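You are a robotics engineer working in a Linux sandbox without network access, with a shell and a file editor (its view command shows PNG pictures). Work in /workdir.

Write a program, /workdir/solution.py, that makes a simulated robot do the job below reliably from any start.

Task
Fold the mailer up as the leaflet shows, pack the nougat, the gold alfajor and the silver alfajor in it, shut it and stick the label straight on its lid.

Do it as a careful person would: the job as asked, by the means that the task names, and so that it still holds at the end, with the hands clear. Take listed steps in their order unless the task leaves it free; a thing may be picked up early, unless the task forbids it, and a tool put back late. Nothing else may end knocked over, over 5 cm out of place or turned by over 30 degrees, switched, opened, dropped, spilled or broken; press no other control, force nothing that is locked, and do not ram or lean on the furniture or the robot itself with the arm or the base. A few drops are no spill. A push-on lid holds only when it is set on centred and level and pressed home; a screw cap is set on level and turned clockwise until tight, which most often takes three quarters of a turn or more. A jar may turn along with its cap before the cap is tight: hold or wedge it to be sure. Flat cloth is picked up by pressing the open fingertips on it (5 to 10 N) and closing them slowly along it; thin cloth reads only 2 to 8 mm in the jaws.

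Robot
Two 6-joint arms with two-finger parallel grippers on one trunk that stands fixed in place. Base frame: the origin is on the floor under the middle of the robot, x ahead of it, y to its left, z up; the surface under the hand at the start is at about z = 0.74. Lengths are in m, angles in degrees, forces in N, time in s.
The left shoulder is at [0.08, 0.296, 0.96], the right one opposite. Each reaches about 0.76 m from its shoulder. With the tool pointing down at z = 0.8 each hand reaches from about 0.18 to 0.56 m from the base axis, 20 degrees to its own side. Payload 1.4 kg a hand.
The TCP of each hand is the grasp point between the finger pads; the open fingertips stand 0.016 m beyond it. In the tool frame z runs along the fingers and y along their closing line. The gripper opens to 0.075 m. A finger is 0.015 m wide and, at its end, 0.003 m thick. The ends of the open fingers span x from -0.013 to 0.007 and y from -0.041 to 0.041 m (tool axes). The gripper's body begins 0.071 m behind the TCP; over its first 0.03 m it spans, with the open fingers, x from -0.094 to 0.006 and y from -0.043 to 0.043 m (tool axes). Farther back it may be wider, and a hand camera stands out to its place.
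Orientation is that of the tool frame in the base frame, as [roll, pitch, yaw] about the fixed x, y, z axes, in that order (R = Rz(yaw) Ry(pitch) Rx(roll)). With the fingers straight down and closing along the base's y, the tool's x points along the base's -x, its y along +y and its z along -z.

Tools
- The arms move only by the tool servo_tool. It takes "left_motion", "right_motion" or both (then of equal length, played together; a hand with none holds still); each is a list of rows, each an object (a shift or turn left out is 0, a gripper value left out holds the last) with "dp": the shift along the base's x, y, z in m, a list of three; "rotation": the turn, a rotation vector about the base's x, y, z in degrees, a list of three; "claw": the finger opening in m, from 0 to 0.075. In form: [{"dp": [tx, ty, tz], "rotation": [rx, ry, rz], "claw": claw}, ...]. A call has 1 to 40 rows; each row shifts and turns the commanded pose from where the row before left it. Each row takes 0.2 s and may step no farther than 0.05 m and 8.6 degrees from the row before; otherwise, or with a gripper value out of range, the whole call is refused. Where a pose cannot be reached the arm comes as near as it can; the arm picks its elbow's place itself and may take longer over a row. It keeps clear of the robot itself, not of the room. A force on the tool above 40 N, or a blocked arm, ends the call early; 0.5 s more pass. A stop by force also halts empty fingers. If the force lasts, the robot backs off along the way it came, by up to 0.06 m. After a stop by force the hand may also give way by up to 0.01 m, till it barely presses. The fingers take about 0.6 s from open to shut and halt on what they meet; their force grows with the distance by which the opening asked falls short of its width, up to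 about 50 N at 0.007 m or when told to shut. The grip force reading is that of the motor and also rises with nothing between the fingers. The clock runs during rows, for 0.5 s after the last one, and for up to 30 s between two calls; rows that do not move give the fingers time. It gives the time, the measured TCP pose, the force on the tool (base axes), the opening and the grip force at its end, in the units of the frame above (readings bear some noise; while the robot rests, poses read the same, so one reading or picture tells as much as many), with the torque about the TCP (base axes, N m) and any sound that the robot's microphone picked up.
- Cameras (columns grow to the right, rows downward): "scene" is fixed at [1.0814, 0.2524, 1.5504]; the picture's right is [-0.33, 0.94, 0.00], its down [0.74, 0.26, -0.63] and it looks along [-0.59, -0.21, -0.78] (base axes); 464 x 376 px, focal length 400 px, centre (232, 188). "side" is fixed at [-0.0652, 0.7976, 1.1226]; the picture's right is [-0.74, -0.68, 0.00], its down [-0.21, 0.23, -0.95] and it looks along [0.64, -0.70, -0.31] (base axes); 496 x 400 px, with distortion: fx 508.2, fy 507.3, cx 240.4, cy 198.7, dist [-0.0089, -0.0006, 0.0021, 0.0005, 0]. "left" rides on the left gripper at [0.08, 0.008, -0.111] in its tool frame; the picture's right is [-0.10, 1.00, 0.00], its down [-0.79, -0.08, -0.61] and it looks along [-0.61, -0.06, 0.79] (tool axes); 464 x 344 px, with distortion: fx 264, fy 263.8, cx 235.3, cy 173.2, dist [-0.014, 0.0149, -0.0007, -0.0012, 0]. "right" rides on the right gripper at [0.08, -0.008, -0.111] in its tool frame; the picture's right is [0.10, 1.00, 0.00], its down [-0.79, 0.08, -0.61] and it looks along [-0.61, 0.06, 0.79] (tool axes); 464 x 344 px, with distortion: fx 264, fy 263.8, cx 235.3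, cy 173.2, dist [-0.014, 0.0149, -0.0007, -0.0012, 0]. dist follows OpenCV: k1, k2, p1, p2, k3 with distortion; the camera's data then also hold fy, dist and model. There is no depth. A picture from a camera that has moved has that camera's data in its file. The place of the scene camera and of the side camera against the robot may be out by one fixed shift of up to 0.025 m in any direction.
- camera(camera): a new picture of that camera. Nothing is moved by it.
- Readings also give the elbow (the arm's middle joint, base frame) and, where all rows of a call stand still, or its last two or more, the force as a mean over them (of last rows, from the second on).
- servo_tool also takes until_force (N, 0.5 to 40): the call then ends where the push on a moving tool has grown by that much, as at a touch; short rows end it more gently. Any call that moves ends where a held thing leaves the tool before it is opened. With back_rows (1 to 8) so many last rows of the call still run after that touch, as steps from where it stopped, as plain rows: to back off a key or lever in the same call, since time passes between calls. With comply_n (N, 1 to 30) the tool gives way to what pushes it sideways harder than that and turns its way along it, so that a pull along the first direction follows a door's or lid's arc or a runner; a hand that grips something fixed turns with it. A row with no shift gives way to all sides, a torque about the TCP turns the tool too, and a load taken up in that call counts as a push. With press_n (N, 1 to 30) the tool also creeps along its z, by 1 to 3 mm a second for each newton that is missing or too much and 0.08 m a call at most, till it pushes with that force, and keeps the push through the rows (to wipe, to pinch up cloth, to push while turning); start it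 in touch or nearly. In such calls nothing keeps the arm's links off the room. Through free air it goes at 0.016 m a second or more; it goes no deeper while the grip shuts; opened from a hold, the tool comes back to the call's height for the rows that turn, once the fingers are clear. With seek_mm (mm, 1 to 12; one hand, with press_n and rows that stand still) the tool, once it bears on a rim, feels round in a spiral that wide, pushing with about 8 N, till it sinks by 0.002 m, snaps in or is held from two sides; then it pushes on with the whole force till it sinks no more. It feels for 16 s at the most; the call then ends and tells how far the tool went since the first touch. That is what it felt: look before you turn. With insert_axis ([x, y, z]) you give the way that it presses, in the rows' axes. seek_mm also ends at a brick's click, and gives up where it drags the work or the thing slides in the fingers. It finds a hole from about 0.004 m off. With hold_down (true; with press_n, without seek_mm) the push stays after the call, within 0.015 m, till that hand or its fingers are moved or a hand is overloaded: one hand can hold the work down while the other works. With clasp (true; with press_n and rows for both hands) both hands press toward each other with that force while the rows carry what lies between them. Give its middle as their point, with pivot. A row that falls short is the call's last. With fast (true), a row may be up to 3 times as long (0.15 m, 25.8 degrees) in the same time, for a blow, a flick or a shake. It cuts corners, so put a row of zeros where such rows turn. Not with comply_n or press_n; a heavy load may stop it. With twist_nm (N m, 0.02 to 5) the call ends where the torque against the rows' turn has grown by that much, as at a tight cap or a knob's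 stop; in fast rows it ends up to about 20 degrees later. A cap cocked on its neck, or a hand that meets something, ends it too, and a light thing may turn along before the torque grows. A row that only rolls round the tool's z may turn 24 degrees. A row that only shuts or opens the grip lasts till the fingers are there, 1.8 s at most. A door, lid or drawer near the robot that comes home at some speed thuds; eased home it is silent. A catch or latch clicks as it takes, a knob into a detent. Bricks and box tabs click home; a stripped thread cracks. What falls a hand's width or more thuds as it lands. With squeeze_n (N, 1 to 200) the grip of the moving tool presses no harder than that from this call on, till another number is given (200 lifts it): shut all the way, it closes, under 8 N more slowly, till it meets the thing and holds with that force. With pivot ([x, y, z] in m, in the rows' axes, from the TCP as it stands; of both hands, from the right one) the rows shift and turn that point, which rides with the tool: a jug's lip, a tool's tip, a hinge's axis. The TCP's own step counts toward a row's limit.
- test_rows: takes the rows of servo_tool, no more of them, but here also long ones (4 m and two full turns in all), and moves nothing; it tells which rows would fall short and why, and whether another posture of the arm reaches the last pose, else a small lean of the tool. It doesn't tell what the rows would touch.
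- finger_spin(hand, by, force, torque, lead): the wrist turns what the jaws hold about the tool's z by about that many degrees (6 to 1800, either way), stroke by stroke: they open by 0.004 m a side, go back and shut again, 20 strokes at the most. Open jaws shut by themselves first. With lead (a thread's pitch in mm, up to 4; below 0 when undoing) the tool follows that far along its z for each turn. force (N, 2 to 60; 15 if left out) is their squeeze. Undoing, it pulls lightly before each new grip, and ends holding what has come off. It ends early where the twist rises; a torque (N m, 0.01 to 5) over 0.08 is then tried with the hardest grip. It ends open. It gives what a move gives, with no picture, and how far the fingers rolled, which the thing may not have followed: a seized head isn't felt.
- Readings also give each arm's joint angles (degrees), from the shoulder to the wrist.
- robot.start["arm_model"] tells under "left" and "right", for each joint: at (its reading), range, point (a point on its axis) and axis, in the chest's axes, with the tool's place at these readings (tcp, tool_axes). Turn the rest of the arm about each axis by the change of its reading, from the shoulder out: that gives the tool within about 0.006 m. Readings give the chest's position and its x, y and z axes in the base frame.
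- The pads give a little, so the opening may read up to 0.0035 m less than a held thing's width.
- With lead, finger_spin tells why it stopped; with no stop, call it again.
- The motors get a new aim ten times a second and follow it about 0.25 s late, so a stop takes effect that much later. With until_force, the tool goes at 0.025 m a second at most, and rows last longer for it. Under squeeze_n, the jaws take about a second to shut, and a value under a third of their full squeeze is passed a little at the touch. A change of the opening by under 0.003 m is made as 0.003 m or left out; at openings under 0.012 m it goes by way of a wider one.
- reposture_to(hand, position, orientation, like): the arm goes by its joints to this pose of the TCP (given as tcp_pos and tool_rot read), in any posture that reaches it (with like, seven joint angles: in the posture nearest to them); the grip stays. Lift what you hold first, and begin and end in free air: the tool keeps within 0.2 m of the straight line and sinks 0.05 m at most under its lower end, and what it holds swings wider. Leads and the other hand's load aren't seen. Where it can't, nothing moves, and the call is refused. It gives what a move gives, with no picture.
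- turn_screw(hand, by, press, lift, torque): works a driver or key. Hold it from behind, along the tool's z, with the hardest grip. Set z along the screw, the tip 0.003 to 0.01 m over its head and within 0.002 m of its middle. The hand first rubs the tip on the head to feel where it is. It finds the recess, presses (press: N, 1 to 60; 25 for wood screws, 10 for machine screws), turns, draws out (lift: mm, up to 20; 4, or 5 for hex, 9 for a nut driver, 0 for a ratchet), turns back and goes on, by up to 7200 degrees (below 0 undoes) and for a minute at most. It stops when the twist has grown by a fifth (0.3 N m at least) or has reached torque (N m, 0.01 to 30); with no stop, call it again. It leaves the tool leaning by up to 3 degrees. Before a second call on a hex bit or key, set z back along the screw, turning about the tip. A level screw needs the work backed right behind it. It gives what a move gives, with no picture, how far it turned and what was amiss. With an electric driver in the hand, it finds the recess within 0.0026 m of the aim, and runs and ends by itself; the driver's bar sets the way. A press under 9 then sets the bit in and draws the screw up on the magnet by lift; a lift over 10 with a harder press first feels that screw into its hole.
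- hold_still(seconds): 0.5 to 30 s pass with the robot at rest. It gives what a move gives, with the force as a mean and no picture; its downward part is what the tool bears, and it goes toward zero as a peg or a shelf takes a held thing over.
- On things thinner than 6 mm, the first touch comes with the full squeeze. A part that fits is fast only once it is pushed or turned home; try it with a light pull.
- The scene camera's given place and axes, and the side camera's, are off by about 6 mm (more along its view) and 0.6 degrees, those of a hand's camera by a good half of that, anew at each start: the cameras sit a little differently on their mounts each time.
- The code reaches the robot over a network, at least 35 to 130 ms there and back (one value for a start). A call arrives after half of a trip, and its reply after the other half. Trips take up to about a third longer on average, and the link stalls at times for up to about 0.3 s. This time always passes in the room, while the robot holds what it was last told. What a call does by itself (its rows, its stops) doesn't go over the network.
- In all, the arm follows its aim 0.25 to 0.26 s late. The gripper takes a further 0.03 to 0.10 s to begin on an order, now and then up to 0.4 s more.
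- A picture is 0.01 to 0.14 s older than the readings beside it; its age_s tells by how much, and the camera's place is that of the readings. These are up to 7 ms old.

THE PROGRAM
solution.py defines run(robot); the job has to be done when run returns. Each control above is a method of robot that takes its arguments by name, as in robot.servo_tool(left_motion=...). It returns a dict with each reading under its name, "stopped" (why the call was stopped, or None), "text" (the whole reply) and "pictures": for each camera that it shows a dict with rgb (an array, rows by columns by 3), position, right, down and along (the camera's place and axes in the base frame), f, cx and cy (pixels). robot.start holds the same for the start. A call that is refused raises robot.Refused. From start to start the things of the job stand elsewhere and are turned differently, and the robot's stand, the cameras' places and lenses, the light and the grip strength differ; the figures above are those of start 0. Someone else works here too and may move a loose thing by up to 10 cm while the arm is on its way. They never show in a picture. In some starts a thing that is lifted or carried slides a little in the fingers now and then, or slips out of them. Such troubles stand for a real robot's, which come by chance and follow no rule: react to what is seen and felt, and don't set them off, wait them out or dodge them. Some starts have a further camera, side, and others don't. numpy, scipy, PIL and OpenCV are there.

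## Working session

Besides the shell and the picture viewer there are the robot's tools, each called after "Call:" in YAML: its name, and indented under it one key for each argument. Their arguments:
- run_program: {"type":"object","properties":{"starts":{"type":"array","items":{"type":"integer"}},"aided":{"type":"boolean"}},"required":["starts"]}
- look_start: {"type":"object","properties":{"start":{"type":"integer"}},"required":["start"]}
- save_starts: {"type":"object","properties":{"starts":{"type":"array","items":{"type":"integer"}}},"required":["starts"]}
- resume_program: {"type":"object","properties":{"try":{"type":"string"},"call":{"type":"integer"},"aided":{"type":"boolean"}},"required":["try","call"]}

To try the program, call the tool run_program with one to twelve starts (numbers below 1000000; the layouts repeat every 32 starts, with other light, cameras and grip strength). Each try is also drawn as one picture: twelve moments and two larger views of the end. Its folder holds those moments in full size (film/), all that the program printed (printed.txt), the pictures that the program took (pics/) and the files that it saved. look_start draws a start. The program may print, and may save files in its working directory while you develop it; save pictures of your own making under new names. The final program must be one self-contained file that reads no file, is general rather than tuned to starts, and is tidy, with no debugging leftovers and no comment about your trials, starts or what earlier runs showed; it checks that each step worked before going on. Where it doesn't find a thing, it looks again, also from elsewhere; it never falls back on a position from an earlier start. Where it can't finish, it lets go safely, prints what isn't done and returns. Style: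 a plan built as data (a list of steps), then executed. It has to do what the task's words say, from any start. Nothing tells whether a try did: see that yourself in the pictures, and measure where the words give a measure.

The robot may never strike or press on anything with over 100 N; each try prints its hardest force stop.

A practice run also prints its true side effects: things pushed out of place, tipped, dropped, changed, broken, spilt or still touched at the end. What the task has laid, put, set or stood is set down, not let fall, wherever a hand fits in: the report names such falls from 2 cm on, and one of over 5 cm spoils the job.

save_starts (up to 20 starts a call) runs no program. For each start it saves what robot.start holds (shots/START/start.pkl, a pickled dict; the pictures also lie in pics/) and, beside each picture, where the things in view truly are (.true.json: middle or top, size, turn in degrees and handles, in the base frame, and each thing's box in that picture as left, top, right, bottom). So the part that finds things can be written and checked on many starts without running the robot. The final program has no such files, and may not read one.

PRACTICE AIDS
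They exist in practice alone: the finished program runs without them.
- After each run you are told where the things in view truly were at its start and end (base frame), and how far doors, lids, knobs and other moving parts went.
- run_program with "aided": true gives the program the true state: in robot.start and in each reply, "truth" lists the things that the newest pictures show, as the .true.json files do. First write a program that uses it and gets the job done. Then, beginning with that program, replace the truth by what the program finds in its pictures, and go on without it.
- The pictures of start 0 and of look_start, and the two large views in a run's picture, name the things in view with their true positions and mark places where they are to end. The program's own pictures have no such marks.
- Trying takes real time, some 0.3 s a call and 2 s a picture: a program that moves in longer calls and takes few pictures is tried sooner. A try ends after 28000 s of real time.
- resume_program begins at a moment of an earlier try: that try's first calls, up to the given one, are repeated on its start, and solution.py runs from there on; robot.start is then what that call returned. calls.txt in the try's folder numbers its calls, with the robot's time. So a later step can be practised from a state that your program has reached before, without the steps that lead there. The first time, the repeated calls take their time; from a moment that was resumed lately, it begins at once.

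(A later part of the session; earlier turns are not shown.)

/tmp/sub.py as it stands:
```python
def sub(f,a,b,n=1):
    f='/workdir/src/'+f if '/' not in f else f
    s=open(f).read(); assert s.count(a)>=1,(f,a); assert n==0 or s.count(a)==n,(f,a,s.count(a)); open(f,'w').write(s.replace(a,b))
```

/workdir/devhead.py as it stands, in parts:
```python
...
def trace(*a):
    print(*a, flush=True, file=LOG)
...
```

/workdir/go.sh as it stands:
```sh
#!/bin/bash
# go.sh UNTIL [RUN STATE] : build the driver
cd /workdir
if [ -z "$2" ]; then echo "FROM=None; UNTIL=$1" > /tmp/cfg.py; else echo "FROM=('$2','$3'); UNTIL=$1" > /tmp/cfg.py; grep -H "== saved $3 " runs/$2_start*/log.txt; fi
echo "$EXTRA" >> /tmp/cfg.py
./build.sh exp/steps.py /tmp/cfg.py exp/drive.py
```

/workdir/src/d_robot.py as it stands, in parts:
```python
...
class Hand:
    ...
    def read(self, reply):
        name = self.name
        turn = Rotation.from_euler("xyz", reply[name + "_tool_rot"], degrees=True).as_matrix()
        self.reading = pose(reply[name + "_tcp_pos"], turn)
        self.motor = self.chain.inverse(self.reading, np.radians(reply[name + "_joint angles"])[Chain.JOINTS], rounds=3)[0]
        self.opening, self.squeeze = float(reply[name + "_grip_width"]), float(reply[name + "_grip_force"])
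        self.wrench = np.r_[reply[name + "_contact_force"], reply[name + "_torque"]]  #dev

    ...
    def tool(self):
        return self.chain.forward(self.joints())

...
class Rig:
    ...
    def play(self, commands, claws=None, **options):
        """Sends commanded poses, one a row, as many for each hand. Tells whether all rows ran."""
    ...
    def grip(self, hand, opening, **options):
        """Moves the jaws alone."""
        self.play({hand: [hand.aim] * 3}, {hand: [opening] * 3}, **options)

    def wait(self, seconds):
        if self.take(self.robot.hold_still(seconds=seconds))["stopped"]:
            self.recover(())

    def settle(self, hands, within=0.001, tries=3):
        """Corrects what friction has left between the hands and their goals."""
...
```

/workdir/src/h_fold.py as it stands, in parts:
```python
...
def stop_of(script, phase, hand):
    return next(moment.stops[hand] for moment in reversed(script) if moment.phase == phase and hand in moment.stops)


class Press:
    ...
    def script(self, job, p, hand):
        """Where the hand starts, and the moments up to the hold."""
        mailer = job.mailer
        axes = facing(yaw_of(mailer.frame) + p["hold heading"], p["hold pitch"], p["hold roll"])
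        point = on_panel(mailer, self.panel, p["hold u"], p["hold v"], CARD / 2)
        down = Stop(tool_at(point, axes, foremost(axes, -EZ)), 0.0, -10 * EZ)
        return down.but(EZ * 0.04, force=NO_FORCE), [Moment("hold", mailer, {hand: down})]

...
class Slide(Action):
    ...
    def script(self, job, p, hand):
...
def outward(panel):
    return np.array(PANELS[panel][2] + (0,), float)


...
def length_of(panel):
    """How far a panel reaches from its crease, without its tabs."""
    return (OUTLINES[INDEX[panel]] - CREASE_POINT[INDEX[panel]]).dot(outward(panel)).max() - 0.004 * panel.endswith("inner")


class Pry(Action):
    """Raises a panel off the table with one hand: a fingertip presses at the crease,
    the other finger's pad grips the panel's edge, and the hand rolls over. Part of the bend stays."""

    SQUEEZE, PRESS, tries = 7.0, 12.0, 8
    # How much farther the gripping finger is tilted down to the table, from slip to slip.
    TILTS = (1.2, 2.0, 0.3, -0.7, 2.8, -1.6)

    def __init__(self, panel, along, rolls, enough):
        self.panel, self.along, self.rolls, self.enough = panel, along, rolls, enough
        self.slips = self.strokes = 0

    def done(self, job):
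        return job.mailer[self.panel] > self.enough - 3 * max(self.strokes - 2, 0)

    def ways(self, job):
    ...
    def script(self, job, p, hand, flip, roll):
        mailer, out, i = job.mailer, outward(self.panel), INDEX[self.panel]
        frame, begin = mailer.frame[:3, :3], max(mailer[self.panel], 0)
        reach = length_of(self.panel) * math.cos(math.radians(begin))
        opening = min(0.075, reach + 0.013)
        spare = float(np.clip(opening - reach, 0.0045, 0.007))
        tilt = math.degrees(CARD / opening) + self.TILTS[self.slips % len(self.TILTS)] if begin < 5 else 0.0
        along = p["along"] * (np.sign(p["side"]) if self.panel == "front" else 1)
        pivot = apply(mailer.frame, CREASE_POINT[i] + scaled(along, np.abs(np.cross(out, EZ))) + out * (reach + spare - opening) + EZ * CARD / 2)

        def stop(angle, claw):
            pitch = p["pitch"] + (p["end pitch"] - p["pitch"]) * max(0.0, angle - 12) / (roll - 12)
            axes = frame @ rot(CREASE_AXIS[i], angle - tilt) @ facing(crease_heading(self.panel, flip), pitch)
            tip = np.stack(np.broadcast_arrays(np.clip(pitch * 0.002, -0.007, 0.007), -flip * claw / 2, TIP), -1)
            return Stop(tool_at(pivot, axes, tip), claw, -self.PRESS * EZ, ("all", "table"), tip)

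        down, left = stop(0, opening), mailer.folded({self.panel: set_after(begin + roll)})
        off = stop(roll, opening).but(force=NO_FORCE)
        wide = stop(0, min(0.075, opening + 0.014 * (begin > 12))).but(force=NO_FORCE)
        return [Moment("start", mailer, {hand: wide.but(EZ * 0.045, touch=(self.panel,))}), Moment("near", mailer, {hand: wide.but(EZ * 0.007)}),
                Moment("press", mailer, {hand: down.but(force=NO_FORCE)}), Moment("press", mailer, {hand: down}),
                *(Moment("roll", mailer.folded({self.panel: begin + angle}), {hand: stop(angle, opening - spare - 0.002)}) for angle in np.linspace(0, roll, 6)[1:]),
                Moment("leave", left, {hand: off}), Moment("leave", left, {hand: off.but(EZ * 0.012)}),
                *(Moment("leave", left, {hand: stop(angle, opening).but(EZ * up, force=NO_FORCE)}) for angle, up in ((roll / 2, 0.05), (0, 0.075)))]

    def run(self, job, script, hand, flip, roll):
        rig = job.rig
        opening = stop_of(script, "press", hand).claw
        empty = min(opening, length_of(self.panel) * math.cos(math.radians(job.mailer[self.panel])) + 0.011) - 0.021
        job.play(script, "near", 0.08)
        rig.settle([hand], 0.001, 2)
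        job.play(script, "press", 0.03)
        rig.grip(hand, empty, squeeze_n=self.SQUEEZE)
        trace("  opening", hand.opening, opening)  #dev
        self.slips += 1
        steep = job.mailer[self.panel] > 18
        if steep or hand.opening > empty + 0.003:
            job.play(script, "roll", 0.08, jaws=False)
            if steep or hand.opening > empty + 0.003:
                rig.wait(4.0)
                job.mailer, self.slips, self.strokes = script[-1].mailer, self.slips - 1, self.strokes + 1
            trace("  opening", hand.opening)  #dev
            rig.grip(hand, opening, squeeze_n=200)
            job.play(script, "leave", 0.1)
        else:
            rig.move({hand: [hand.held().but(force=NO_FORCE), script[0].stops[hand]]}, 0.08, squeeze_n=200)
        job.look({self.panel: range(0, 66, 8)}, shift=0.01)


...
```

```bash
cd /workdir; cat > /tmp/prystat2.py <<'E'
import glob,re,collections,sys,numpy as np
rows=[]; KEY={'right back ear':'Rbe','left back ear':'Lbe','front':'f'}
for f in sorted(sum((glob.glob('/workdir/runs/%s*/log.txt'%p) for p in sys.argv[1:]),[])):
    L=open(f).read().split('\n'); run=f.split('/')[3]; cur=None; n=collections.Counter()
    for l in L:
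        if l.startswith('PLAN'): cur=None
        if l.startswith('PLAN Pry '):
            m=re.match(r"PLAN Pry (.*?) \['(\w+)', (-?1), (\d+)\].*worst (\S+).* along=(\S+) pitch=(\S+) (?:end pitch|twist)=(\S+)",l)
            cur=dict(run=run,panel=m[1],hand=m[2],flip=int(m[3]),roll=int(m[4]),pitch=float(m[7]),end=float(m[8])+('twist' in l)*float(m[7]),op=[],after=None); rows.append(cur)
        elif cur is not None and l.startswith('  opening'): cur['op']+=[float(x) for x in l.split()[1:]]
        elif cur is not None and l.startswith('  look') and cur['op']:
            m=re.search(r'err \S+ \S+ \S+ (.*)',l); cur['line']=m[1] if m else ''
            m=re.search(r'(?:^| )%s (-?\d+)/(-?\d+)'%KEY[cur['panel']],cur['line']); cur['after']=int(m[2]) if m else None
rows=[r for r in rows if r['op']]
by=collections.defaultdict(list)
for r in rows: by[r['run'],r['panel']].append(r)
first=collections.defaultdict(list)
for k,v in by.items():
    print(k[0],k[1][:5],'L%d'%(int(k[0].split('start')[1])%32),' | '.join('%s%s%d p%d>%d %d,%s→%s'%(r['hand'][0],'+' if r['flip']>0 else '-',r['roll'],r['pitch'],r['end'],r['op'][0]*1000,'%d'%(r['op'][2]*1000) if len(r['op'])>2 else '-',r['after']) for r in v))
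E
python3 /tmp/prystat2.py 076 078 083 | sort -k2,2 -s | cut -c1-260
```

```text
076_start192 front L0 l-48 p2>31 70,67→25 | l-48 p2>37 68,53→49
076_start195 front L3 l-48 p2>40 70,69→20 | r+48 p1>21 67,58→44
076_start198 front L6 l-48 p1>23 61,54→1 | l-48 p2>22 60,54→0 | l-48 p1>26 66,53→1 | l-48 p2>24 64,52→1 | l-48 p1>23 57,55→1 | l-48 p1>30 69,54→0 | l-48 p2>28 63,54→1 | l-48 p2>27 58,53→1 | l-48 p2>35 67,53→1 | l-48 p1>32 61,54→1 | l-48 p1>31 57,54→0 | l-48 p2
076_start201 front L9 l-48 p1>21 70,60→25 | l-48 p1>33 67,54→49
076_start203 front L11 l-48 p1>28 66,54→None | l-48 p2>25 56,-→0 | l-48 p1>30 69,69→23 | l-48 p1>36 70,52→50
076_start205 front L13 l-48 p1>12 70,66→23 | l-48 p1>24 67,54→48
076_start215 front L23 l-48 p11>16 64,64→23 | l-48 p8>25 67,56→46
076_start222 front L30 l-48 p2>36 70,65→24 | l-40 p1>25 67,52→45
076_start229 front L5 l-48 p2>26 67,65→22 | l-48 p1>36 68,54→48
076_start243 front L19 l-48 p1>23 63,63→22 | l-48 p1>35 67,54→48
076_start251 front L27 l-48 p2>40 71,55→6 | r+48 p2>22 73,65→25 | r+48 p2>22 70,53→47
076_start255 front L31 l-48 p2>12 67,67→23 | l-48 p2>23 66,59→42 | l-48 p5>24 44,43→56
078_start256 front L0 l-48 p2>40 69,53→4 | l-48 p2>35 69,56→20 | l-48 p2>40 66,52→49
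078_start258 front L2 l-48 p1>40 69,69→25 | r+48 p14>40 67,54→48
078_start259 front L3 l-48 p2>40 70,65→25 | r+48 p6>32 61,53→48
078_start262 front L6 l-48 p1>27 63,54→3 | l-48 p1>24 61,61→23 | l-48 p2>35 67,54→48
078_start264 front L8 l-48 p1>25 70,68→24 | l-48 p2>34 64,53→49
078_start267 front L11 l-48 p1>28 64,64→23 | l-48 p2>34 67,52→49
078_start269 front L13 l-48 p2>18 60,60→21 | l-48 p1>33 66,53→41 | l-48 p4>30 44,43→57
078_start275 front L19 l-48 p2>21 62,62→23 | l-48 p1>34 66,53→48
078_start277 front L21 l-48 p1>27 63,54→None | l-48 p2>23 60,59→2 | l-48 p2>23 60,54→2 | l-48 p1>29 69,55→27 | l-48 p1>36 55,54→50
078_start279 front L23 l+48 p-9>-17 64,54→12 | l-48 p7>23 70,63→34 | l-48 p6>26 50,49→53
078_start286 front L30 l-48 p2>38 70,66→23 | r+48 p12>40 68,53→49
078_start287 front L31 l-48 p1>12 70,59→25 | l-48 p1>25 67,53→49
083_start1020 front L28 l-48 p2>24 64,64→23 | l-48 p2>35 70,52→49
083_start1024 front L0 l-48 p1>31 70,68→25 | l-48 p2>37 67,54→48
083_start1025 front L1 l-48 p1>30 71,66→25 | l-48 p1>37 67,53→49
083_start1026 front L2 l-48 p2>40 68,68→24 | r+48 p14>40 68,53→49
083_start1028 front L4 l-48 p2>26 66,53→7 | l-48 p1>36 70,66→31 | l-48 p1>36 53,52→50
083_start1029 front L5 l-48 p2>33 61,52→5 | l-48 p2>40 65,65→26 | l-48 p1>37 64,54→40 | l-40 p5>15 46,45→51
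083_start1030 front L6 l-48 p1>29 63,62→22 | l-48 p1>37 67,53→49
083_start1031 front L7 l-48 p1>21 71,55→5 | l-48 p1>33 71,54→8 | l-48 p2>33 71,67→32 | l-48 p1>33 50,50→49
083_start1032 front L8 l-48 p2>26 53,-→None | l-48 p2>24 69,69→23 | l-48 p2>35 67,53→49
083_start1033 front L9 l-48 p2>25 71,55→26 | l-48 p1>35 66,52→49
083_start1034 front L10 l-48 p0>40 68,68→23 | r+48 p2>22 67,52→49
076_start192 left  L0 l+56 p1>6 58,38→None | l+56 p2>5 54,40→28 | l+56 p1>8 48,36→52
076_start195 left  L3 l+56 p4>18 44,42→29 | l+56 p4>20 46,42→39
076_start198 left  L6 l+56 p1>4 46,46→29 | l+56 p2>7 31,30→60
076_start201 left  L9 l+56 p1>5 54,38→12 | l+56 p2>8 52,45→38
076_start203 left  L11 l+56 p2>7 42,42→28 | l+56 p2>10 44,32→58
076_start205 left  L13 l+56 p2>7 52,39→None | l+56 p1>6 50,37→9 | l+56 p1>9 54,43→36 | l+56 p1>9 27,27→63
076_start215 left  L23 l+56 p1>11 41,-→None | l+56 p2>10 40,-→None | l+56 p2>11 45,45→29 | l+56 p2>20 47,31→58
076_start222 left  L30 l+56 p2>11 51,39→1 | l+56 p1>10 48,44→29 | l+56 p1>12 49,31→58
076_start229 left  L5 l+56 p1>4 56,37→5 | l+56 p2>6 54,46→32 | l+56 p1>6 46,30→61
076_start243 left  L19 l+56 p2>2 54,39→0 | l+56 p2>2 45,43→28 | l+56 p1>4 46,32→58
076_start251 left  L27 l+56 p2>7 48,46→30 | l+56 p2>9 32,31→62
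076_start255 left  L31 l+56 p2>9 52,45→28 | l+56 p1>22 50,31→60
078_start256 left  L0 l+56 p1>5 47,44→29 | l+56 p2>7 46,31→60
078_start258 left  L2 l+56 p2>5 54,46→29 | l+56 p1>7 44,38→52
078_start259 left  L3 l+56 p3>10 42,41→30 | l+56 p3>12 44,35→57
078_start262 left  L6 l+56 p1>3 43,43→29 | l+56 p2>5 50,36→53
078_start264 left  L8 l+56 p2>9 44,44→29 | l+56 p1>12 33,32→61
078_start267 left  L11 l+56 p1>15 48,44→28 | l+56 p2>21 47,31→59
078_start269 left  L13 l+56 p2>5 52,39→4 | l+56 p1>4 48,45→32 | l+56 p1>7 30,29→61
078_start275 left  L19 l+56 p2>2 45,45→29 | l+56 p1>5 46,37→52
078_start277 left  L21 l+56 p1>4 54,38→8 | l+56 p1>6 52,45→36 | l+56 p2>6 27,27→64
078_start279 left  L23 l+56 p2>11 50,45→29 | l+56 p2>21 47,32→58
078_start286 left  L30 l+56 p1>6 43,43→29 | l+56 p2>8 50,36→53
078_start287 left  L31 l+56 p1>12 50,44→29 | l+56 p1>22 33,32→61
083_start1020 left  L28 l+56 p2>2 44,43→29 | l+56 p1>4 47,31→59
083_start1024 left  L0 l+56 p1>6 53,43→29 | l+56 p2>8 50,32→58
083_start1025 left  L1 l+56 p2>6 50,39→15 | l+56 p2>7 51,40→41
083_start1026 left  L2 l+56 p1>4 48,45→29 | l+56 p1>6 47,32→58
083_start1028 left  L4 l+56 p2>4 53,39→9 | l+56 p1>7 54,43→35 | l+56 p2>7 28,27→62
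083_start1029 left  L5 l+56 p1>2 49,45→29 | l+56 p2>3 44,32→58
083_start1030 left  L6 l+56 p1>1 48,40→24 | l+56 p1>4 50,37→48
083_start1031 left  L7 l+56 p2>3 50,45→29 | l+56 p2>6 32,32→60
083_start1032 left  L8 l+56 p2>5 53,38→11 | l+56 p2>8 52,42→38
083_start1033 left  L9 l+56 p2>4 45,45→29 | l+56 p2>7 33,31→60
083_start1034 left  L10 l+56 p1>5 46,45→30 | l+56 p1>7 51,37→52
076_start192 right L0 l-56 p4>1 51,39→12 | l-56 p2>2 55,45→37 | l-56 p2>1 27,26→67
076_start195 right L3 r-38 p11>39 41,40→4 | r-38 p10>38 38,-→4 | r-38 p11>40 44,44→21 | l-56 p14>2 44,39→45 | l-56 p14>1 25,25→70
076_start198 right L6 l-56 p2>2 48,45→29 | l-56 p2>2 31,32→59
076_start201 right L9 l-56 p4>2 54,37→9 | l-56 p1>1 56,45→35 | l-56 p2>1 29,29→61
076_start203 right L11 l-56 p10>3 48,39→20 | l-56 p7>2 45,42→45
076_start205 right L13 l-56 p4>2 49,45→28 | l-56 p1>1 31,30→60
076_start215 right L23 l-56 p9>1 47,43→28 | l-56 p5>1 42,38→50
076_start222 right L30 l-56 p11>2 41,-→None | l-56 p12>2 40,-→None | l-56 p11>2 48,44→29 | l-56 p9>2 42,39→51
076_start229 right L5 l-56 p4>1 53,38→9 | l-56 p2>2 56,45→34 | l-56 p1>2 36,-→35 | l-56 p1>2 47,36→50
076_start243 right L19 l-56 p2>2 38,-→None | l-56 p2>2 49,45→28 | l-56 p2>2 42,39→50
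076_start251 right L27 l-56 p8>1 44,38→21 | l-56 p5>1 45,42→45
076_start255 right L31 l-56 p5>1 49,45→28 | l-56 p2>2 52,38→50
078_start256 right L0 l-56 p5>1 55,39→None | l-56 p5>1 43,43→28 | l-56 p1>2 41,38→51
078_start258 right L2 l-56 p6>3 52,38→7 | l-56 p4>1 55,45→34 | l-56 p3>1 45,29→60
078_start259 right L3 r-38 p11>40 46,43→16 | l-46 p14>2 44,44→34 | l-46 p14>2 45,45→35 | l-56 p14>1 30,29→63
078_start262 right L6 l-56 p2>2 60,39→7 | l-56 p2>2 56,39→30 | l-56 p1>1 42,39→51
078_start264 right L8 l-56 p6>3 43,40→24 | l-56 p4>2 39,37→47
078_start267 right L11 l-56 p14>2 40,-→None | r-46 p9>40 50,38→5 | l-56 p14>2 52,44→32 | l-56 p14>2 43,39→49
078_start269 right L13 l-56 p1>1 49,43→29 | l-56 p2>2 41,37→51
078_start275 right L19 l-56 p1>2 50,46→28 | l-56 p2>1 42,39→50
078_start277 right L21 l-56 p3>2 49,37→4 | l-56 p3>2 45,44→28 | l-56 p1>1 44,32→57
078_start279 right L23 l-56 p9>0 53,37→2 | l-56 p9>2 53,45→29 | l-56 p4>2 42,38→50
078_start286 right L30 l-56 p8>2 45,45→29 | l-56 p5>1 42,39→50
078_start287 right L31 l-56 p7>1 49,43→28 | l-56 p2>2 42,30→59
083_start1020 right L28 l-56 p2>1 52,39→9 | l-56 p1>2 52,42→35 | l-56 p2>2 28,27→62
083_start1024 right L0 l-56 p4>3 51,47→30 | l-56 p2>2 35,32→32 | l-56 p1>1 42,38→53
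083_start1025 right L1 l-56 p8>1 55,39→5 | l-56 p5>0 56,38→4 | l-56 p5>1 59,44→29 | l-56 p3>2 42,38→51
083_start1026 right L2 l-56 p6>1 51,38→6 | l-56 p4>1 52,38→7 | l-56 p3>1 55,45→32 | l-56 p2>2 40,37→52
083_start1027 right L3 r-38 p11>38 39,-→None | r-38 p11>38 40,-→None | r-38 p13>40 50,39→None | r-38 p12>40 53,38→None | r-38 p11>37 40,-→None | l-56 p14>1 56,37→0 | r-38 p12>40 39,-→None | r-38 p12>39 38,-→None | r-38 p12>40 39,-→None | l-56 p14>2 39,-→None |
083_start1028 right L4 l-56 p4>2 53,38→2 | l-56 p4>2 44,44→28 | l-56 p2>1 31,32→59
083_start1029 right L5 l-56 p4>2 50,37→3 | l-56 p4>2 44,43→29 | l-56 p2>1 45,38→42 | l-56 p2>2 35,-→42
083_start1030 right L6 l-56 p2>1 52,37→None | l-56 p2>1 44,44→29 | l-56 p2>2 45,38→51
083_start1031 right L7 l-56 p3>2 42,39→24 | l-56 p2>2 43,40→47
083_start1032 right L8 l-56 p4>2 53,37→6 | l-56 p2>2 57,37→6 | l-56 p1>1 55,45→31 | l-56 p2>2 48,36→53
083_start1033 right L9 l-56 p4>1 49,42→28 | l-56 p1>1 31,32→59
083_start1034 right L10 l-56 p6>1 57,43→28 | l-56 p4>2 42,39→50
```

```bash
cd /workdir; cp -r src /tmp/src_ctx21; grep -n "def tool\b" -A8 src/*.py | head -30; grep -n "def grip" -A14 src/d_robot.py; python3 - <<'E'
exec(open('/tmp/sub.py').read())
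sub('h_fold.py','''    SQUEEZE, PRESS, tries = 7.0, 12.0, 8
    # How much farther the gripping finger is tilted down to the table, from slip to slip.
    TILTS = (1.2, 2.0, 0.3, -0.7, 2.8, -1.6)
''','''    SQUEEZE, PRESS, tries = 7.0, 12.0, 10
''')
sub('h_fold.py','''        self.slips = self.strokes = 0
''','''        self.strokes, self.tilt = 0, 1.2
''')
sub('h_fold.py','''self.TILTS[self.slips % len(self.TILTS)] if begin < 5''','''self.tilt if begin < 5''')
sub('h_fold.py','''    def run(self, job, script, hand, flip, roll):
        rig = job.rig
        opening = stop_of(script, "press", hand).claw
        empty = min(opening, length_of(self.panel) * math.cos(math.radians(job.mailer[self.panel])) + 0.011) - 0.021
        job.play(script, "near", 0.08)
        rig.settle([hand], 0.001, 2)
        job.play(script, "press", 0.03)
        rig.grip(hand, empty, squeeze_n=self.SQUEEZE)
        trace("  opening", hand.opening, opening)  #dev
        self.slips += 1
        steep = job.mailer[self.panel] > 18
        if steep or hand.opening > empty + 0.003:
            job.play(script, "roll", 0.08, jaws=False)
            if steep or hand.opening > empty + 0.003:
                rig.wait(4.0)
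                job.mailer, self.slips, self.strokes = script[-1].mailer, self.slips - 1, self.strokes + 1
''','''    def retilt(self, overshoot):
        """The gripping finger has to graze the table. Tilted down too far it sticks there, and the pressing finger slides past the crease."""
        self.tilt = (self.tilt + (-0.9 if overshoot > 0.004 else 0.7) + 2) % 5.2 - 2

    def run(self, job, script, hand, flip, roll):
        rig = job.rig
        opening = stop_of(script, "press", hand).claw
        reach = length_of(self.panel) * math.cos(math.radians(job.mailer[self.panel]))
        empty = min(opening, reach + 0.011) - 0.021
        job.play(script, "near", 0.08)
        rig.settle([hand], 0.001, 2)
        job.play(script, "press", 0.03)
        before = hand.tool()[:3, 3]
        rig.grip(hand, empty, squeeze_n=self.SQUEEZE)
        shift = (hand.tool()[:3, 3] - before) @ job.mailer.frame[:3, :3] @ outward(self.panel)
        trace("  opening", hand.opening, opening)  #dev
        trace("  tilt %.1f shift %.1f overshoot %.1f" % (self.tilt, shift * 1000, 1000 * (shift + reach + 0.007 - (opening + hand.opening) / 2)))  #dev
        self.retilt(shift + reach + 0.007 - (opening + hand.opening) / 2)
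        steep = job.mailer[self.panel] > 18
        if steep or hand.opening > empty + 0.003:
            job.play(script, "roll", 0.08, jaws=False)
            if steep or hand.opening > empty + 0.003:
                rig.wait(4.0)
                job.mailer, self.strokes = script[-1].mailer, self.strokes + 1
''')
E
grep -n "slips" src/*.py; ./go.sh 11
```

```text
src/d_robot.py:70:    def tool(self):
src/d_robot.py-71-        return self.chain.forward(self.joints())
src/d_robot.py-72-
src/d_robot.py-73-    def limits(self, spare=0.0):
src/d_robot.py-74-        low = self.chain.low + self.offset + 0.035
src/d_robot.py-75-        low[2] = max(low[2], math.radians(21))
src/d_robot.py-76-        return low + spare, self.chain.high + self.offset - 0.035 - spare
src/d_robot.py-77-
src/d_robot.py-78-    def solve(self, target, seed=None, spare=0.0):
263:    def grip(self, hand, opening, **options):
264-        """Moves the jaws alone."""
265-        self.play({hand: [hand.aim] * 3}, {hand: [opening] * 3}, **options)
266-
267-    def wait(self, seconds):
268-        if self.take(self.robot.hold_still(seconds=seconds))["stopped"]:
269-            self.recover(())
270-
271-    def settle(self, hands, within=0.001, tries=3):
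272-        """Corrects what friction has left between the hands and their goals."""
273-        for _ in range(tries):
274-            off = [h for h in hands if np.linalg.norm(gap(h.tool(), h.goal)[:3]) > within]
275-            if not off:
276-                return
277-            commands = {}
src/g_job.py:101:        raise Unfinished(f"the {name} slips from the fingers")
src/j_shut.py:252:            raise Unfinished("a finger slips off the side wall")
```

Call:
run_program:
  starts: [1027,3,35,67,99,131,163,195,198,277,1031,222]
  aided: true

```text
start 1027: the program ran to its end; ended at 433 s after 251 calls; force stops 2, the hardest at 40 N; side effects: none; picture: runs/085_start1027/film.png
truly, at the start (base frame, m): mailer middle [0.443, 0.083, 0.741], turned -103.0 degrees; nougat middle [0.612, 0.225, 0.748], turned 1.0 degrees; mailer inside top [0.447, 0.083, 0.743], turned -103.0 degrees; gold alfajor middle [0.45, -0.239, 0.749], turned -171.0 degrees; silver alfajor middle [0.558, -0.463, 0.749], turned 23.0 degrees; label middle [0.574, -0.336, 0.815], turned -83.0 degrees; mailer left front ear middle [0.38, 0.205, 0.741], turned to -0.0 degrees (shut 90.0, open 0.0); mailer left inner wall middle [0.489, 0.277, 0.741], turned to 0.0 degrees (shut 90.0, open 0.0); steel spout middle [0.391, -0.725, 0.764], turned -90.0 degrees; mailer left wall top middle [0.48, 0.239, 0.741], turned to 0.0 degrees (shut 90.0, open 0.0); mailer left outer wall middle [0.471, 0.2, 0.741], turned to -0.0 degrees (shut 90.0, open 0.0); soda charger middle [0.5, -0.705, 0.78], turned -90.0 degrees; mailer front wall middle [0.355, 0.104, 0.741], turned to -0.0 degrees (shut 90.0, open 0.0); red trigger middle [0.425, -0.795, 0.769], turned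 -90.0 degrees; white filler sleeve middle [0.5, -0.76, 0.779], turned -90.0 degrees; drying block middle [0.455, -0.76, 0.76], turned -90.0 degrees
truly, at the end (base frame, m): mailer middle [0.451, 0.071, 0.742], turned -99.0 degrees; nougat middle [0.612, 0.225, 0.748], turned 1.0 degrees; mailer inside top [0.455, 0.071, 0.743], turned -99.0 degrees; gold alfajor middle [0.45, -0.239, 0.749], turned -171.0 degrees; silver alfajor middle [0.558, -0.463, 0.749], turned 23.0 degrees; label middle [0.574, -0.336, 0.815], turned -83.0 degrees; mailer front wall middle [0.374, 0.084, 0.769], turned to 48.6 degrees (shut 90.0, open 0.0); mailer right front ear middle [0.358, -0.019, 0.768], turned to 0.1 degrees (shut 90.0, open 0.0); mailer right outer wall middle [0.432, -0.047, 0.742], turned to 0.2 degrees (shut 90.0, open 0.0); mailer left front ear middle [0.392, 0.186, 0.768], turned to 0.2 degrees (shut 90.0, open 0.0); mailer right wall top middle [0.425, -0.087, 0.742], turned to -0.1 degrees (shut 90.0, open 0.0); mailer right back ear middle [0.526, -0.025, 0.765], turned to 82.4 degrees (shut 90.0, open 0.0); mailer left outer wall middle [0.471, 0.19, 0.742], turned to 0.1 degrees (shut 90.0, open 0.0); mailer back wall middle [0.541, 0.057, 0.741], turned to -0.0 degrees (shut 90.0, open 0.0); mailer right inner wall middle [0.419, -0.125, 0.742], turned to -0.1 degrees (shut 90.0, open 0.0); mailer left back ear middle [0.553, 0.139, 0.765], turned to 82.5 degrees (shut 90.0, open 0.0)
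truly, parts that move: mailer left front ear turns from 90 (shut) to 0 (open) degrees: -0 at the start, -0 to 0.2 on the way, 0.2 at the end; mailer left inner wall turns from 90 (shut) to 0 (open) degrees: 0 at the start, 0 to 0 on the way, -0 at the end; mailer left wall top turns from 90 (shut) to 0 (open) degrees: 0 at the start, 0 to 0 on the way, -0 at the end; mailer left outer wall turns from 90 (shut) to 0 (open) degrees: -0 at the start, -0 to 0.3 on the way, 0.1 at the end; mailer front wall turns from 90 (shut) to 0 (open) degrees: -0 at the start, -0 to 87.7 on the way, 48.6 at the end; mailer right inner wall turns from 90 (shut) to 0 (open) degrees: 0 at the start, -0.1 to 0 on the way, -0.1 at the end; mailer right wall top turns from 90 (shut) to 0 (open) degrees: 0 at the start, -0.1 to 0 on the way, -0.1 at the end; mailer right outer wall turns from 90 (shut) to 0 (open) degrees: -0 at the start, -0 to 0.7 on the way, 0.2 at the end
reached 11 sim 433 real 837 cpu 46

start 3: the program ran to its end; ended at 432 s after 240 calls; force stops 0; side effects: none; picture: runs/085_start3/film.png
truly, at the start (base frame, m): mailer middle [0.443, 0.083, 0.741], turned -103.0 degrees; nougat middle [0.612, 0.225, 0.748], turned 1.0 degrees; mailer inside top [0.447, 0.083, 0.743], turned -103.0 degrees; gold alfajor middle [0.45, -0.239, 0.749], turned -171.0 degrees; silver alfajor middle [0.558, -0.463, 0.749], turned 23.0 degrees; label middle [0.574, -0.336, 0.815], turned -83.0 degrees; mailer right inner wall middle [0.396, -0.11, 0.741], turned to 0.0 degrees (shut 90.0, open 0.0); mailer right wall top middle [0.406, -0.072, 0.741], turned to 0.0 degrees (shut 90.0, open 0.0); mailer right outer wall middle [0.415, -0.033, 0.741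], turned to -0.0 degrees (shut 90.0, open 0.0); mailer right front ear middle [0.332, 0.003, 0.741], turned to -0.0 degrees (shut 90.0, open 0.0); mailer left front ear middle [0.38, 0.205, 0.741], turned to -0.0 degrees (shut 90.0, open 0.0); mailer right back ear middle [0.505, -0.038, 0.741], turned to 0.0 degrees (shut 90.0, open 0.0); mailer left inner wall middle [0.489, 0.277, 0.741], turned to 0.0 degrees (shut 90.0, open 0.0); mailer left wall top middle [0.48, 0.239, 0.741], turned to 0.0 degrees (shut 90.0, open 0.0); label feeder middle [0.614, -0.331, 0.777], turned -83.0 degrees; mailer left outer wall middle [0.471, 0.2, 0.741], turned to -0.0 degrees (shut 90.0, open 0.0)
truly, at the end (base frame, m): mailer middle [0.429, 0.095, 0.742], turned -99.0 degrees; nougat middle [0.612, 0.225, 0.748], turned 1.0 degrees; mailer inside top [0.433, 0.095, 0.743], turned -99.0 degrees; gold alfajor middle [0.45, -0.239, 0.749], turned -171.0 degrees; silver alfajor middle [0.558, -0.463, 0.749], turned 23.0 degrees; label middle [0.574, -0.336, 0.815], turned -83.0 degrees; mailer front wall middle [0.352, 0.108, 0.769], turned to 49.7 degrees (shut 90.0, open 0.0); mailer right front ear middle [0.336, 0.005, 0.768], turned to 0.3 degrees (shut 90.0, open 0.0); mailer right outer wall middle [0.409, -0.023, 0.742], turned to 0.3 degrees (shut 90.0, open 0.0); mailer left front ear middle [0.37, 0.21, 0.768], turned to 0.2 degrees (shut 90.0, open 0.0); mailer right wall top middle [0.403, -0.063, 0.742], turned to -0.0 degrees (shut 90.0, open 0.0); mailer right back ear middle [0.503, -0.001, 0.765], turned to 82.1 degrees (shut 90.0, open 0.0); mailer left outer wall middle [0.448, 0.214, 0.742], turned to 0.1 degrees (shut 90.0, open 0.0); mailer back wall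 middle [0.518, 0.08, 0.742], turned to -0.1 degrees (shut 90.0, open 0.0); mailer right inner wall middle [0.396, -0.101, 0.742], turned to -0.0 degrees (shut 90.0, open 0.0); mailer left back ear middle [0.53, 0.163, 0.765], turned to 82.5 degrees (shut 90.0, open 0.0)
truly, parts that move: mailer right inner wall turns from 90 (shut) to 0 (open) degrees: 0 at the start, 0 to 0 on the way, -0 at the end; mailer right wall top turns from 90 (shut) to 0 (open) degrees: 0 at the start, 0 to 0 on the way, -0 at the end; mailer right outer wall turns from 90 (shut) to 0 (open) degrees: -0 at the start, -0 to 0.4 on the way, 0.3 at the end; mailer right front ear turns from 90 (shut) to 0 (open) degrees: -0 at the start, -0 to 0.3 on the way, 0.3 at the end; mailer left front ear turns from 90 (shut) to 0 (open) degrees: -0 at the start, -0 to 0.2 on the way, 0.2 at the end; mailer right back ear turns from 90 (shut) to 0 (open) degrees: 0 at the start, -0.1 to 141.5 on the way, 82.1 at the end; mailer left inner wall turns from 90 (shut) to 0 (open) degrees: 0 at the start, -0.1 to 0 on the way, -0.1 at the end; mailer left wall top turns from 90 (shut) to 0 (open) degrees: 0 at the start, -0.1 to 0 on the way, -0.1 at the end
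reached 11 sim 432 real 754 cpu 51

start 35: the program ran to its end; ended at 394 s after 217 calls; force stops 2, the hardest at 40 N; side effects: none; picture: runs/085_start35/film.png
truly, at the start (base frame, m): mailer middle [0.443, 0.083, 0.741], turned -103.0 degrees; nougat middle [0.612, 0.225, 0.748], turned 1.0 degrees; mailer inside top [0.447, 0.083, 0.743], turned -103.0 degrees; gold alfajor middle [0.45, -0.239, 0.749], turned -171.0 degrees; silver alfajor middle [0.558, -0.463, 0.749], turned 23.0 degrees; label middle [0.574, -0.336, 0.815], turned -83.0 degrees; mailer front wall middle [0.355, 0.104, 0.741], turned to -0.0 degrees (shut 90.0, open 0.0); mailer left front ear middle [0.38, 0.205, 0.741], turned to -0.0 degrees (shut 90.0, open 0.0); mailer right front ear middle [0.332, 0.003, 0.741], turned to -0.0 degrees (shut 90.0, open 0.0); mailer left outer wall middle [0.471, 0.2, 0.741], turned to -0.0 degrees (shut 90.0, open 0.0); mailer right outer wall middle [0.415, -0.033, 0.741], turned to -0.0 degrees (shut 90.0, open 0.0); mailer right inner wall middle [0.396, -0.11, 0.741], turned to 0.0 degrees (shut 90.0, open 0.0); mailer left wall top middle [0.48, 0.239, 0.741], turned to 0.0 degrees (shut 90.0, open 0.0); mailer right wall top middle [0.406, -0.072, 0.741], turned to 0.0 degrees (shut 90.0, open 0.0); mailer back wall middle [0.531, 0.062, 0.741], turned to -0.0 degrees (shut 90.0, open 0.0); mailer left inner wall middle [0.489, 0.277, 0.741], turned to 0.0 degrees (shut 90.0, open 0.0)
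truly, at the end (base frame, m): mailer middle [0.437, 0.077, 0.742], turned -96.0 degrees; nougat middle [0.612, 0.225, 0.748], turned 1.0 degrees; mailer inside top [0.441, 0.077, 0.743], turned -96.0 degrees; gold alfajor middle [0.45, -0.239, 0.749], turned -171.0 degrees; silver alfajor middle [0.558, -0.463, 0.749], turned 23.0 degrees; label middle [0.574, -0.336, 0.815], turned -83.0 degrees; mailer front wall middle [0.359, 0.086, 0.769], turned to 48.6 degrees (shut 90.0, open 0.0); mailer right front ear middle [0.349, -0.017, 0.768], turned to 0.2 degrees (shut 90.0, open 0.0); mailer left front ear middle [0.372, 0.189, 0.768], turned to 0.2 degrees (shut 90.0, open 0.0); mailer right outer wall middle [0.424, -0.042, 0.742], turned to 0.1 degrees (shut 90.0, open 0.0); mailer right wall top middle [0.419, -0.082, 0.742], turned to -0.1 degrees (shut 90.0, open 0.0); mailer right back ear middle [0.516, -0.015, 0.765], turned to 81.9 degrees (shut 90.0, open 0.0); mailer left outer wall middle [0.45, 0.197, 0.742], turned to 0.1 degrees (shut 90.0, open 0.0); mailer back wall middle [0.527, 0.067, 0.741], turned to -0.0 degrees (shut 90.0, open 0.0); mailer right inner wall middle [0.415, -0.121, 0.742], turned to -0.1 degrees (shut 90.0, open 0.0); mailer left back ear middle [0.534, 0.15, 0.765], turned to 82.3 degrees (shut 90.0, open 0.0)
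truly, parts that move: mailer front wall turns from 90 (shut) to 0 (open) degrees: -0 at the start, -0.2 to 87.8 on the way, 48.6 at the end; mailer left front ear turns from 90 (shut) to 0 (open) degrees: -0 at the start, -0 to 0.3 on the way, 0.2 at the end; mailer right front ear turns from 90 (shut) to 0 (open) degrees: -0 at the start, -0 to 0.2 on the way, 0.2 at the end; mailer left outer wall turns from 90 (shut) to 0 (open) degrees: -0 at the start, -0 to 0.4 on the way, 0.1 at the end; mailer right outer wall turns from 90 (shut) to 0 (open) degrees: -0 at the start, -0 to 0.6 on the way, 0.1 at the end; mailer right inner wall turns from 90 (shut) to 0 (open) degrees: 0 at the start, -0.1 to 0 on the way, -0.1 at the end; mailer left wall top turns from 90 (shut) to 0 (open) degrees: 0 at the start, -0.2 to 0 on the way, -0.1 at the end; mailer right wall top turns from 90 (shut) to 0 (open) degrees: 0 at the start, -0.1 to 0 on the way, -0.1 at the end
reached 11 sim 393 real 685 cpu 41

start 67: the program ran to its end; ended at 421 s after 241 calls; force stops 0; side effects: none; picture: runs/085_start67/film.png
truly, at the start (base frame, m): mailer middle [0.443, 0.083, 0.741], turned -103.0 degrees; nougat middle [0.612, 0.225, 0.748], turned 1.0 degrees; mailer inside top [0.447, 0.083, 0.743], turned -103.0 degrees; gold alfajor middle [0.45, -0.239, 0.749], turned -171.0 degrees; silver alfajor middle [0.558, -0.463, 0.749], turned 23.0 degrees; label middle [0.574, -0.336, 0.815], turned -83.0 degrees; mailer front wall middle [0.355, 0.104, 0.741], turned to -0.0 degrees (shut 90.0, open 0.0); mailer right inner wall middle [0.396, -0.11, 0.741], turned to 0.0 degrees (shut 90.0, open 0.0); mailer right front ear middle [0.332, 0.003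, 0.741], turned to -0.0 degrees (shut 90.0, open 0.0); mailer left front ear middle [0.38, 0.205, 0.741], turned to -0.0 degrees (shut 90.0, open 0.0); mailer right wall top middle [0.406, -0.072, 0.741], turned to 0.0 degrees (shut 90.0, open 0.0); mailer right outer wall middle [0.415, -0.033, 0.741], turned to -0.0 degrees (shut 90.0, open 0.0); mailer left outer wall middle [0.471, 0.2, 0.741], turned to -0.0 degrees (shut 90.0, open 0.0); mailer left wall top middle [0.48, 0.239, 0.741], turned to 0.0 degrees (shut 90.0, open 0.0); mailer right back ear middle [0.505, -0.038, 0.741], turned to 0.0 degrees (shut 90.0, open 0.0); mailer back wall middle [0.531, 0.062, 0.741], turned to -0.0 degrees (shut 90.0, open 0.0)
truly, at the end (base frame, m): mailer middle [0.439, 0.082, 0.742], turned -100.0 degrees; nougat middle [0.612, 0.225, 0.748], turned 1.0 degrees; mailer inside top [0.443, 0.081, 0.743], turned -100.0 degrees; gold alfajor middle [0.45, -0.239, 0.749], turned -171.0 degrees; silver alfajor middle [0.558, -0.463, 0.749], turned 23.0 degrees; label middle [0.574, -0.336, 0.815], turned -83.0 degrees; mailer front wall middle [0.365, 0.096, 0.77], turned to 53.1 degrees (shut 90.0, open 0.0); mailer right front ear middle [0.346, -0.007, 0.77], turned to 0.1 degrees (shut 90.0, open 0.0); mailer right outer wall middle [0.417, -0.036, 0.742], turned to -0.0 degrees (shut 90.0, open 0.0); mailer left front ear middle [0.384, 0.198, 0.77], turned to 0.2 degrees (shut 90.0, open 0.0); mailer right wall top middle [0.41, -0.075, 0.742], turned to 0.2 degrees (shut 90.0, open 0.0); mailer right back ear middle [0.512, -0.016, 0.765], turned to 81.7 degrees (shut 90.0, open 0.0); mailer left outer wall middle [0.461, 0.2, 0.742], turned to 0.1 degrees (shut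 90.0, open 0.0); mailer back wall middle [0.528, 0.065, 0.742], turned to -0.0 degrees (shut 90.0, open 0.0); mailer right inner wall middle [0.403, -0.114, 0.742], turned to 0.2 degrees (shut 90.0, open 0.0); mailer left back ear middle [0.542, 0.148, 0.765], turned to 82.1 degrees (shut 90.0, open 0.0)
truly, parts that move: mailer front wall turns from 90 (shut) to 0 (open) degrees: -0 at the start, -0.1 to 95.1 on the way, 53.1 at the end; mailer right inner wall turns from 90 (shut) to 0 (open) degrees: 0 at the start, 0 to 0.2 on the way, 0.2 at the end; mailer right front ear turns from 90 (shut) to 0 (open) degrees: -0 at the start, -0 to 0.1 on the way, 0.1 at the end; mailer left front ear turns from 90 (shut) to 0 (open) degrees: -0 at the start, -0 to 0.2 on the way, 0.2 at the end; mailer right wall top turns from 90 (shut) to 0 (open) degrees: 0 at the start, 0 to 0.2 on the way, 0.2 at the end; mailer right outer wall turns from 90 (shut) to 0 (open) degrees: -0 at the start, -0.1 to 0.4 on the way, -0 at the end; mailer left outer wall turns from 90 (shut) to 0 (open) degrees: -0 at the start, -0 to 0.5 on the way, 0.1 at the end; mailer left wall top turns from 90 (shut) to 0 (open) degrees: 0 at the start, 0 to 0 on the way, -0 at the end
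reached 11 sim 421 real 764 cpu 49

start 99: the program ran to its end; ended at 440 s after 244 calls; force stops 1, the hardest at 40 N; side effects: none; picture: runs/085_start99/film.png
truly, at the start (base frame, m): mailer middle [0.443, 0.083, 0.741], turned -103.0 degrees; nougat middle [0.612, 0.225, 0.748], turned 1.0 degrees; mailer inside top [0.447, 0.083, 0.743], turned -103.0 degrees; gold alfajor middle [0.45, -0.239, 0.749], turned -171.0 degrees; silver alfajor middle [0.558, -0.463, 0.749], turned 23.0 degrees; label middle [0.574, -0.336, 0.815], turned -83.0 degrees; mailer right inner wall middle [0.396, -0.11, 0.741], turned to 0.0 degrees (shut 90.0, open 0.0); mailer left inner wall middle [0.489, 0.277, 0.741], turned to 0.0 degrees (shut 90.0, open 0.0); mailer right wall top middle [0.406, -0.072, 0.741], turned to 0.0 degrees (shut 90.0, open 0.0); mailer right front ear middle [0.332, 0.003, 0.741], turned to -0.0 degrees (shut 90.0, open 0.0); mailer left wall top middle [0.48, 0.239, 0.741], turned to 0.0 degrees (shut 90.0, open 0.0); mailer right outer wall middle [0.415, -0.033, 0.741], turned to -0.0 degrees (shut 90.0, open 0.0); mailer left front ear middle [0.38, 0.205, 0.741], turned to -0.0 degrees (shut 90.0, open 0.0); mailer left outer wall middle [0.471, 0.2, 0.741], turned to -0.0 degrees (shut 90.0, open 0.0); mailer right back ear middle [0.505, -0.038, 0.741], turned to 0.0 degrees (shut 90.0, open 0.0); mailer front wall middle [0.355, 0.104, 0.741], turned to -0.0 degrees (shut 90.0, open 0.0)
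truly, at the end (base frame, m): mailer middle [0.429, 0.108, 0.742], turned -100.0 degrees; nougat middle [0.618, 0.234, 0.747], turned 5.0 degrees; mailer inside top [0.433, 0.108, 0.743], turned -100.0 degrees; gold alfajor middle [0.45, -0.239, 0.749], turned -171.0 degrees; silver alfajor middle [0.558, -0.463, 0.749], turned 23.0 degrees; label middle [0.574, -0.336, 0.815], turned -83.0 degrees; mailer front wall middle [0.353, 0.122, 0.769], turned to 49.3 degrees (shut 90.0, open 0.0); mailer right front ear middle [0.335, 0.019, 0.768], turned to 0.4 degrees (shut 90.0, open 0.0); mailer right outer wall middle [0.408, -0.01, 0.742], turned to 0.5 degrees (shut 90.0, open 0.0); mailer left front ear middle [0.372, 0.224, 0.768], turned to 0.1 degrees (shut 90.0, open 0.0); mailer right wall top middle [0.401, -0.049, 0.742], turned to 0.1 degrees (shut 90.0, open 0.0); mailer right back ear middle [0.502, 0.01, 0.765], turned to 80.9 degrees (shut 90.0, open 0.0); mailer left outer wall middle [0.45, 0.226, 0.742], turned to 0.4 degrees (shut 90.0, open 0.0); mailer back wall middle [0.518, 0.092, 0.742], turned to -0.0 degrees (shut 90.0, open 0.0); mailer right inner wall middle [0.394, -0.088, 0.743], turned to 0.1 degrees (shut 90.0, open 0.0); mailer left back ear middle [0.532, 0.174, 0.765], turned to 82.0 degrees (shut 90.0, open 0.0)
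truly, parts that move: mailer right inner wall turns from 90 (shut) to 0 (open) degrees: 0 at the start, 0 to 0.2 on the way, 0.1 at the end; mailer left inner wall turns from 90 (shut) to 0 (open) degrees: 0 at the start, 0 to 0.2 on the way, 0 at the end; mailer right wall top turns from 90 (shut) to 0 (open) degrees: 0 at the start, 0 to 0.3 on the way, 0.1 at the end; mailer right front ear turns from 90 (shut) to 0 (open) degrees: -0 at the start, -0 to 0.8 on the way, 0.4 at the end; mailer left wall top turns from 90 (shut) to 0 (open) degrees: 0 at the start, -0.1 to 0.1 on the way, -0.1 at the end; mailer right outer wall turns from 90 (shut) to 0 (open) degrees: -0 at the start, -0 to 0.6 on the way, 0.5 at the end; mailer left front ear turns from 90 (shut) to 0 (open) degrees: -0 at the start, -0 to 0.2 on the way, 0.1 at the end; mailer left outer wall turns from 90 (shut) to 0 (open) degrees: -0 at the start, -0 to 0.5 on the way, 0.4 at the end
reached 11 sim 440 real 734 cpu 48

start 131: the program ran to its end; ended at 374 s after 214 calls; force stops 0; side effects: none; picture: runs/085_start131/film.png
truly, at the start (base frame, m): mailer middle [0.443, 0.083, 0.741], turned -103.0 degrees; nougat middle [0.612, 0.225, 0.748], turned 1.0 degrees; mailer inside top [0.447, 0.083, 0.743], turned -103.0 degrees; gold alfajor middle [0.45, -0.239, 0.749], turned -171.0 degrees; silver alfajor middle [0.558, -0.463, 0.749], turned 23.0 degrees; label middle [0.574, -0.336, 0.815], turned -83.0 degrees; mailer right inner wall middle [0.396, -0.11, 0.741], turned to 0.0 degrees (shut 90.0, open 0.0); mailer right wall top middle [0.406, -0.072, 0.741], turned to 0.0 degrees (shut 90.0, open 0.0); mailer left front ear middle [0.38, 0.205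, 0.741], turned to -0.0 degrees (shut 90.0, open 0.0); mailer right outer wall middle [0.415, -0.033, 0.741], turned to -0.0 degrees (shut 90.0, open 0.0); mailer left inner wall middle [0.489, 0.277, 0.741], turned to 0.0 degrees (shut 90.0, open 0.0); mailer right front ear middle [0.332, 0.003, 0.741], turned to -0.0 degrees (shut 90.0, open 0.0); mailer left wall top middle [0.48, 0.239, 0.741], turned to 0.0 degrees (shut 90.0, open 0.0); mailer right back ear middle [0.505, -0.038, 0.741], turned to 0.0 degrees (shut 90.0, open 0.0); mailer left outer wall middle [0.471, 0.2, 0.741], turned to -0.0 degrees (shut 90.0, open 0.0); label feeder middle [0.614, -0.331, 0.777], turned -83.0 degrees
truly, at the end (base frame, m): mailer middle [0.428, 0.092, 0.742], turned -100.0 degrees; nougat middle [0.612, 0.225, 0.748], turned 1.0 degrees; mailer inside top [0.432, 0.091, 0.743], turned -100.0 degrees; gold alfajor middle [0.45, -0.239, 0.749], turned -171.0 degrees; silver alfajor middle [0.558, -0.463, 0.749], turned 23.0 degrees; label middle [0.574, -0.336, 0.815], turned -83.0 degrees; mailer front wall middle [0.351, 0.105, 0.769], turned to 48.8 degrees (shut 90.0, open 0.0); mailer right front ear middle [0.333, 0.003, 0.768], turned to 0.1 degrees (shut 90.0, open 0.0); mailer right outer wall middle [0.406, -0.026, 0.742], turned to 0.0 degrees (shut 90.0, open 0.0); mailer left front ear middle [0.37, 0.208, 0.768], turned to 0.2 degrees (shut 90.0, open 0.0); mailer right wall top middle [0.399, -0.066, 0.742], turned to -0.0 degrees (shut 90.0, open 0.0); mailer right back ear middle [0.501, -0.006, 0.765], turned to 81.8 degrees (shut 90.0, open 0.0); mailer right inner wall middle [0.392, -0.104, 0.742], turned to -0.0 degrees (shut 90.0, open 0.0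); mailer left outer wall middle [0.449, 0.21, 0.742], turned to 0.1 degrees (shut 90.0, open 0.0); mailer back wall middle [0.517, 0.076, 0.742], turned to -0.0 degrees (shut 90.0, open 0.0); mailer left back ear middle [0.53, 0.158, 0.765], turned to 82.3 degrees (shut 90.0, open 0.0)
truly, parts that move: mailer right inner wall turns from 90 (shut) to 0 (open) degrees: 0 at the start, 0 to 0 on the way, -0 at the end; mailer right wall top turns from 90 (shut) to 0 (open) degrees: 0 at the start, 0 to 0 on the way, -0 at the end; mailer left front ear turns from 90 (shut) to 0 (open) degrees: -0 at the start, -0 to 0.3 on the way, 0.2 at the end; mailer right outer wall turns from 90 (shut) to 0 (open) degrees: -0 at the start, -0 to 0.4 on the way, 0 at the end; mailer left inner wall turns from 90 (shut) to 0 (open) degrees: 0 at the start, 0 to 0 on the way, -0 at the end; mailer right front ear turns from 90 (shut) to 0 (open) degrees: -0 at the start, -0 to 0.1 on the way, 0.1 at the end; mailer left wall top turns from 90 (shut) to 0 (open) degrees: 0 at the start, -0.1 to 0 on the way, -0.1 at the end; mailer right back ear turns from 90 (shut) to 0 (open) degrees: 0 at the start, -0.1 to 142 on the way, 81.8 at the end
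reached 11 sim 374 real 679 cpu 42

start 163: the program ran to its end; ended at 422 s after 243 calls; force stops 1, the hardest at 40 N; side effects: none; picture: runs/085_start163/film.png
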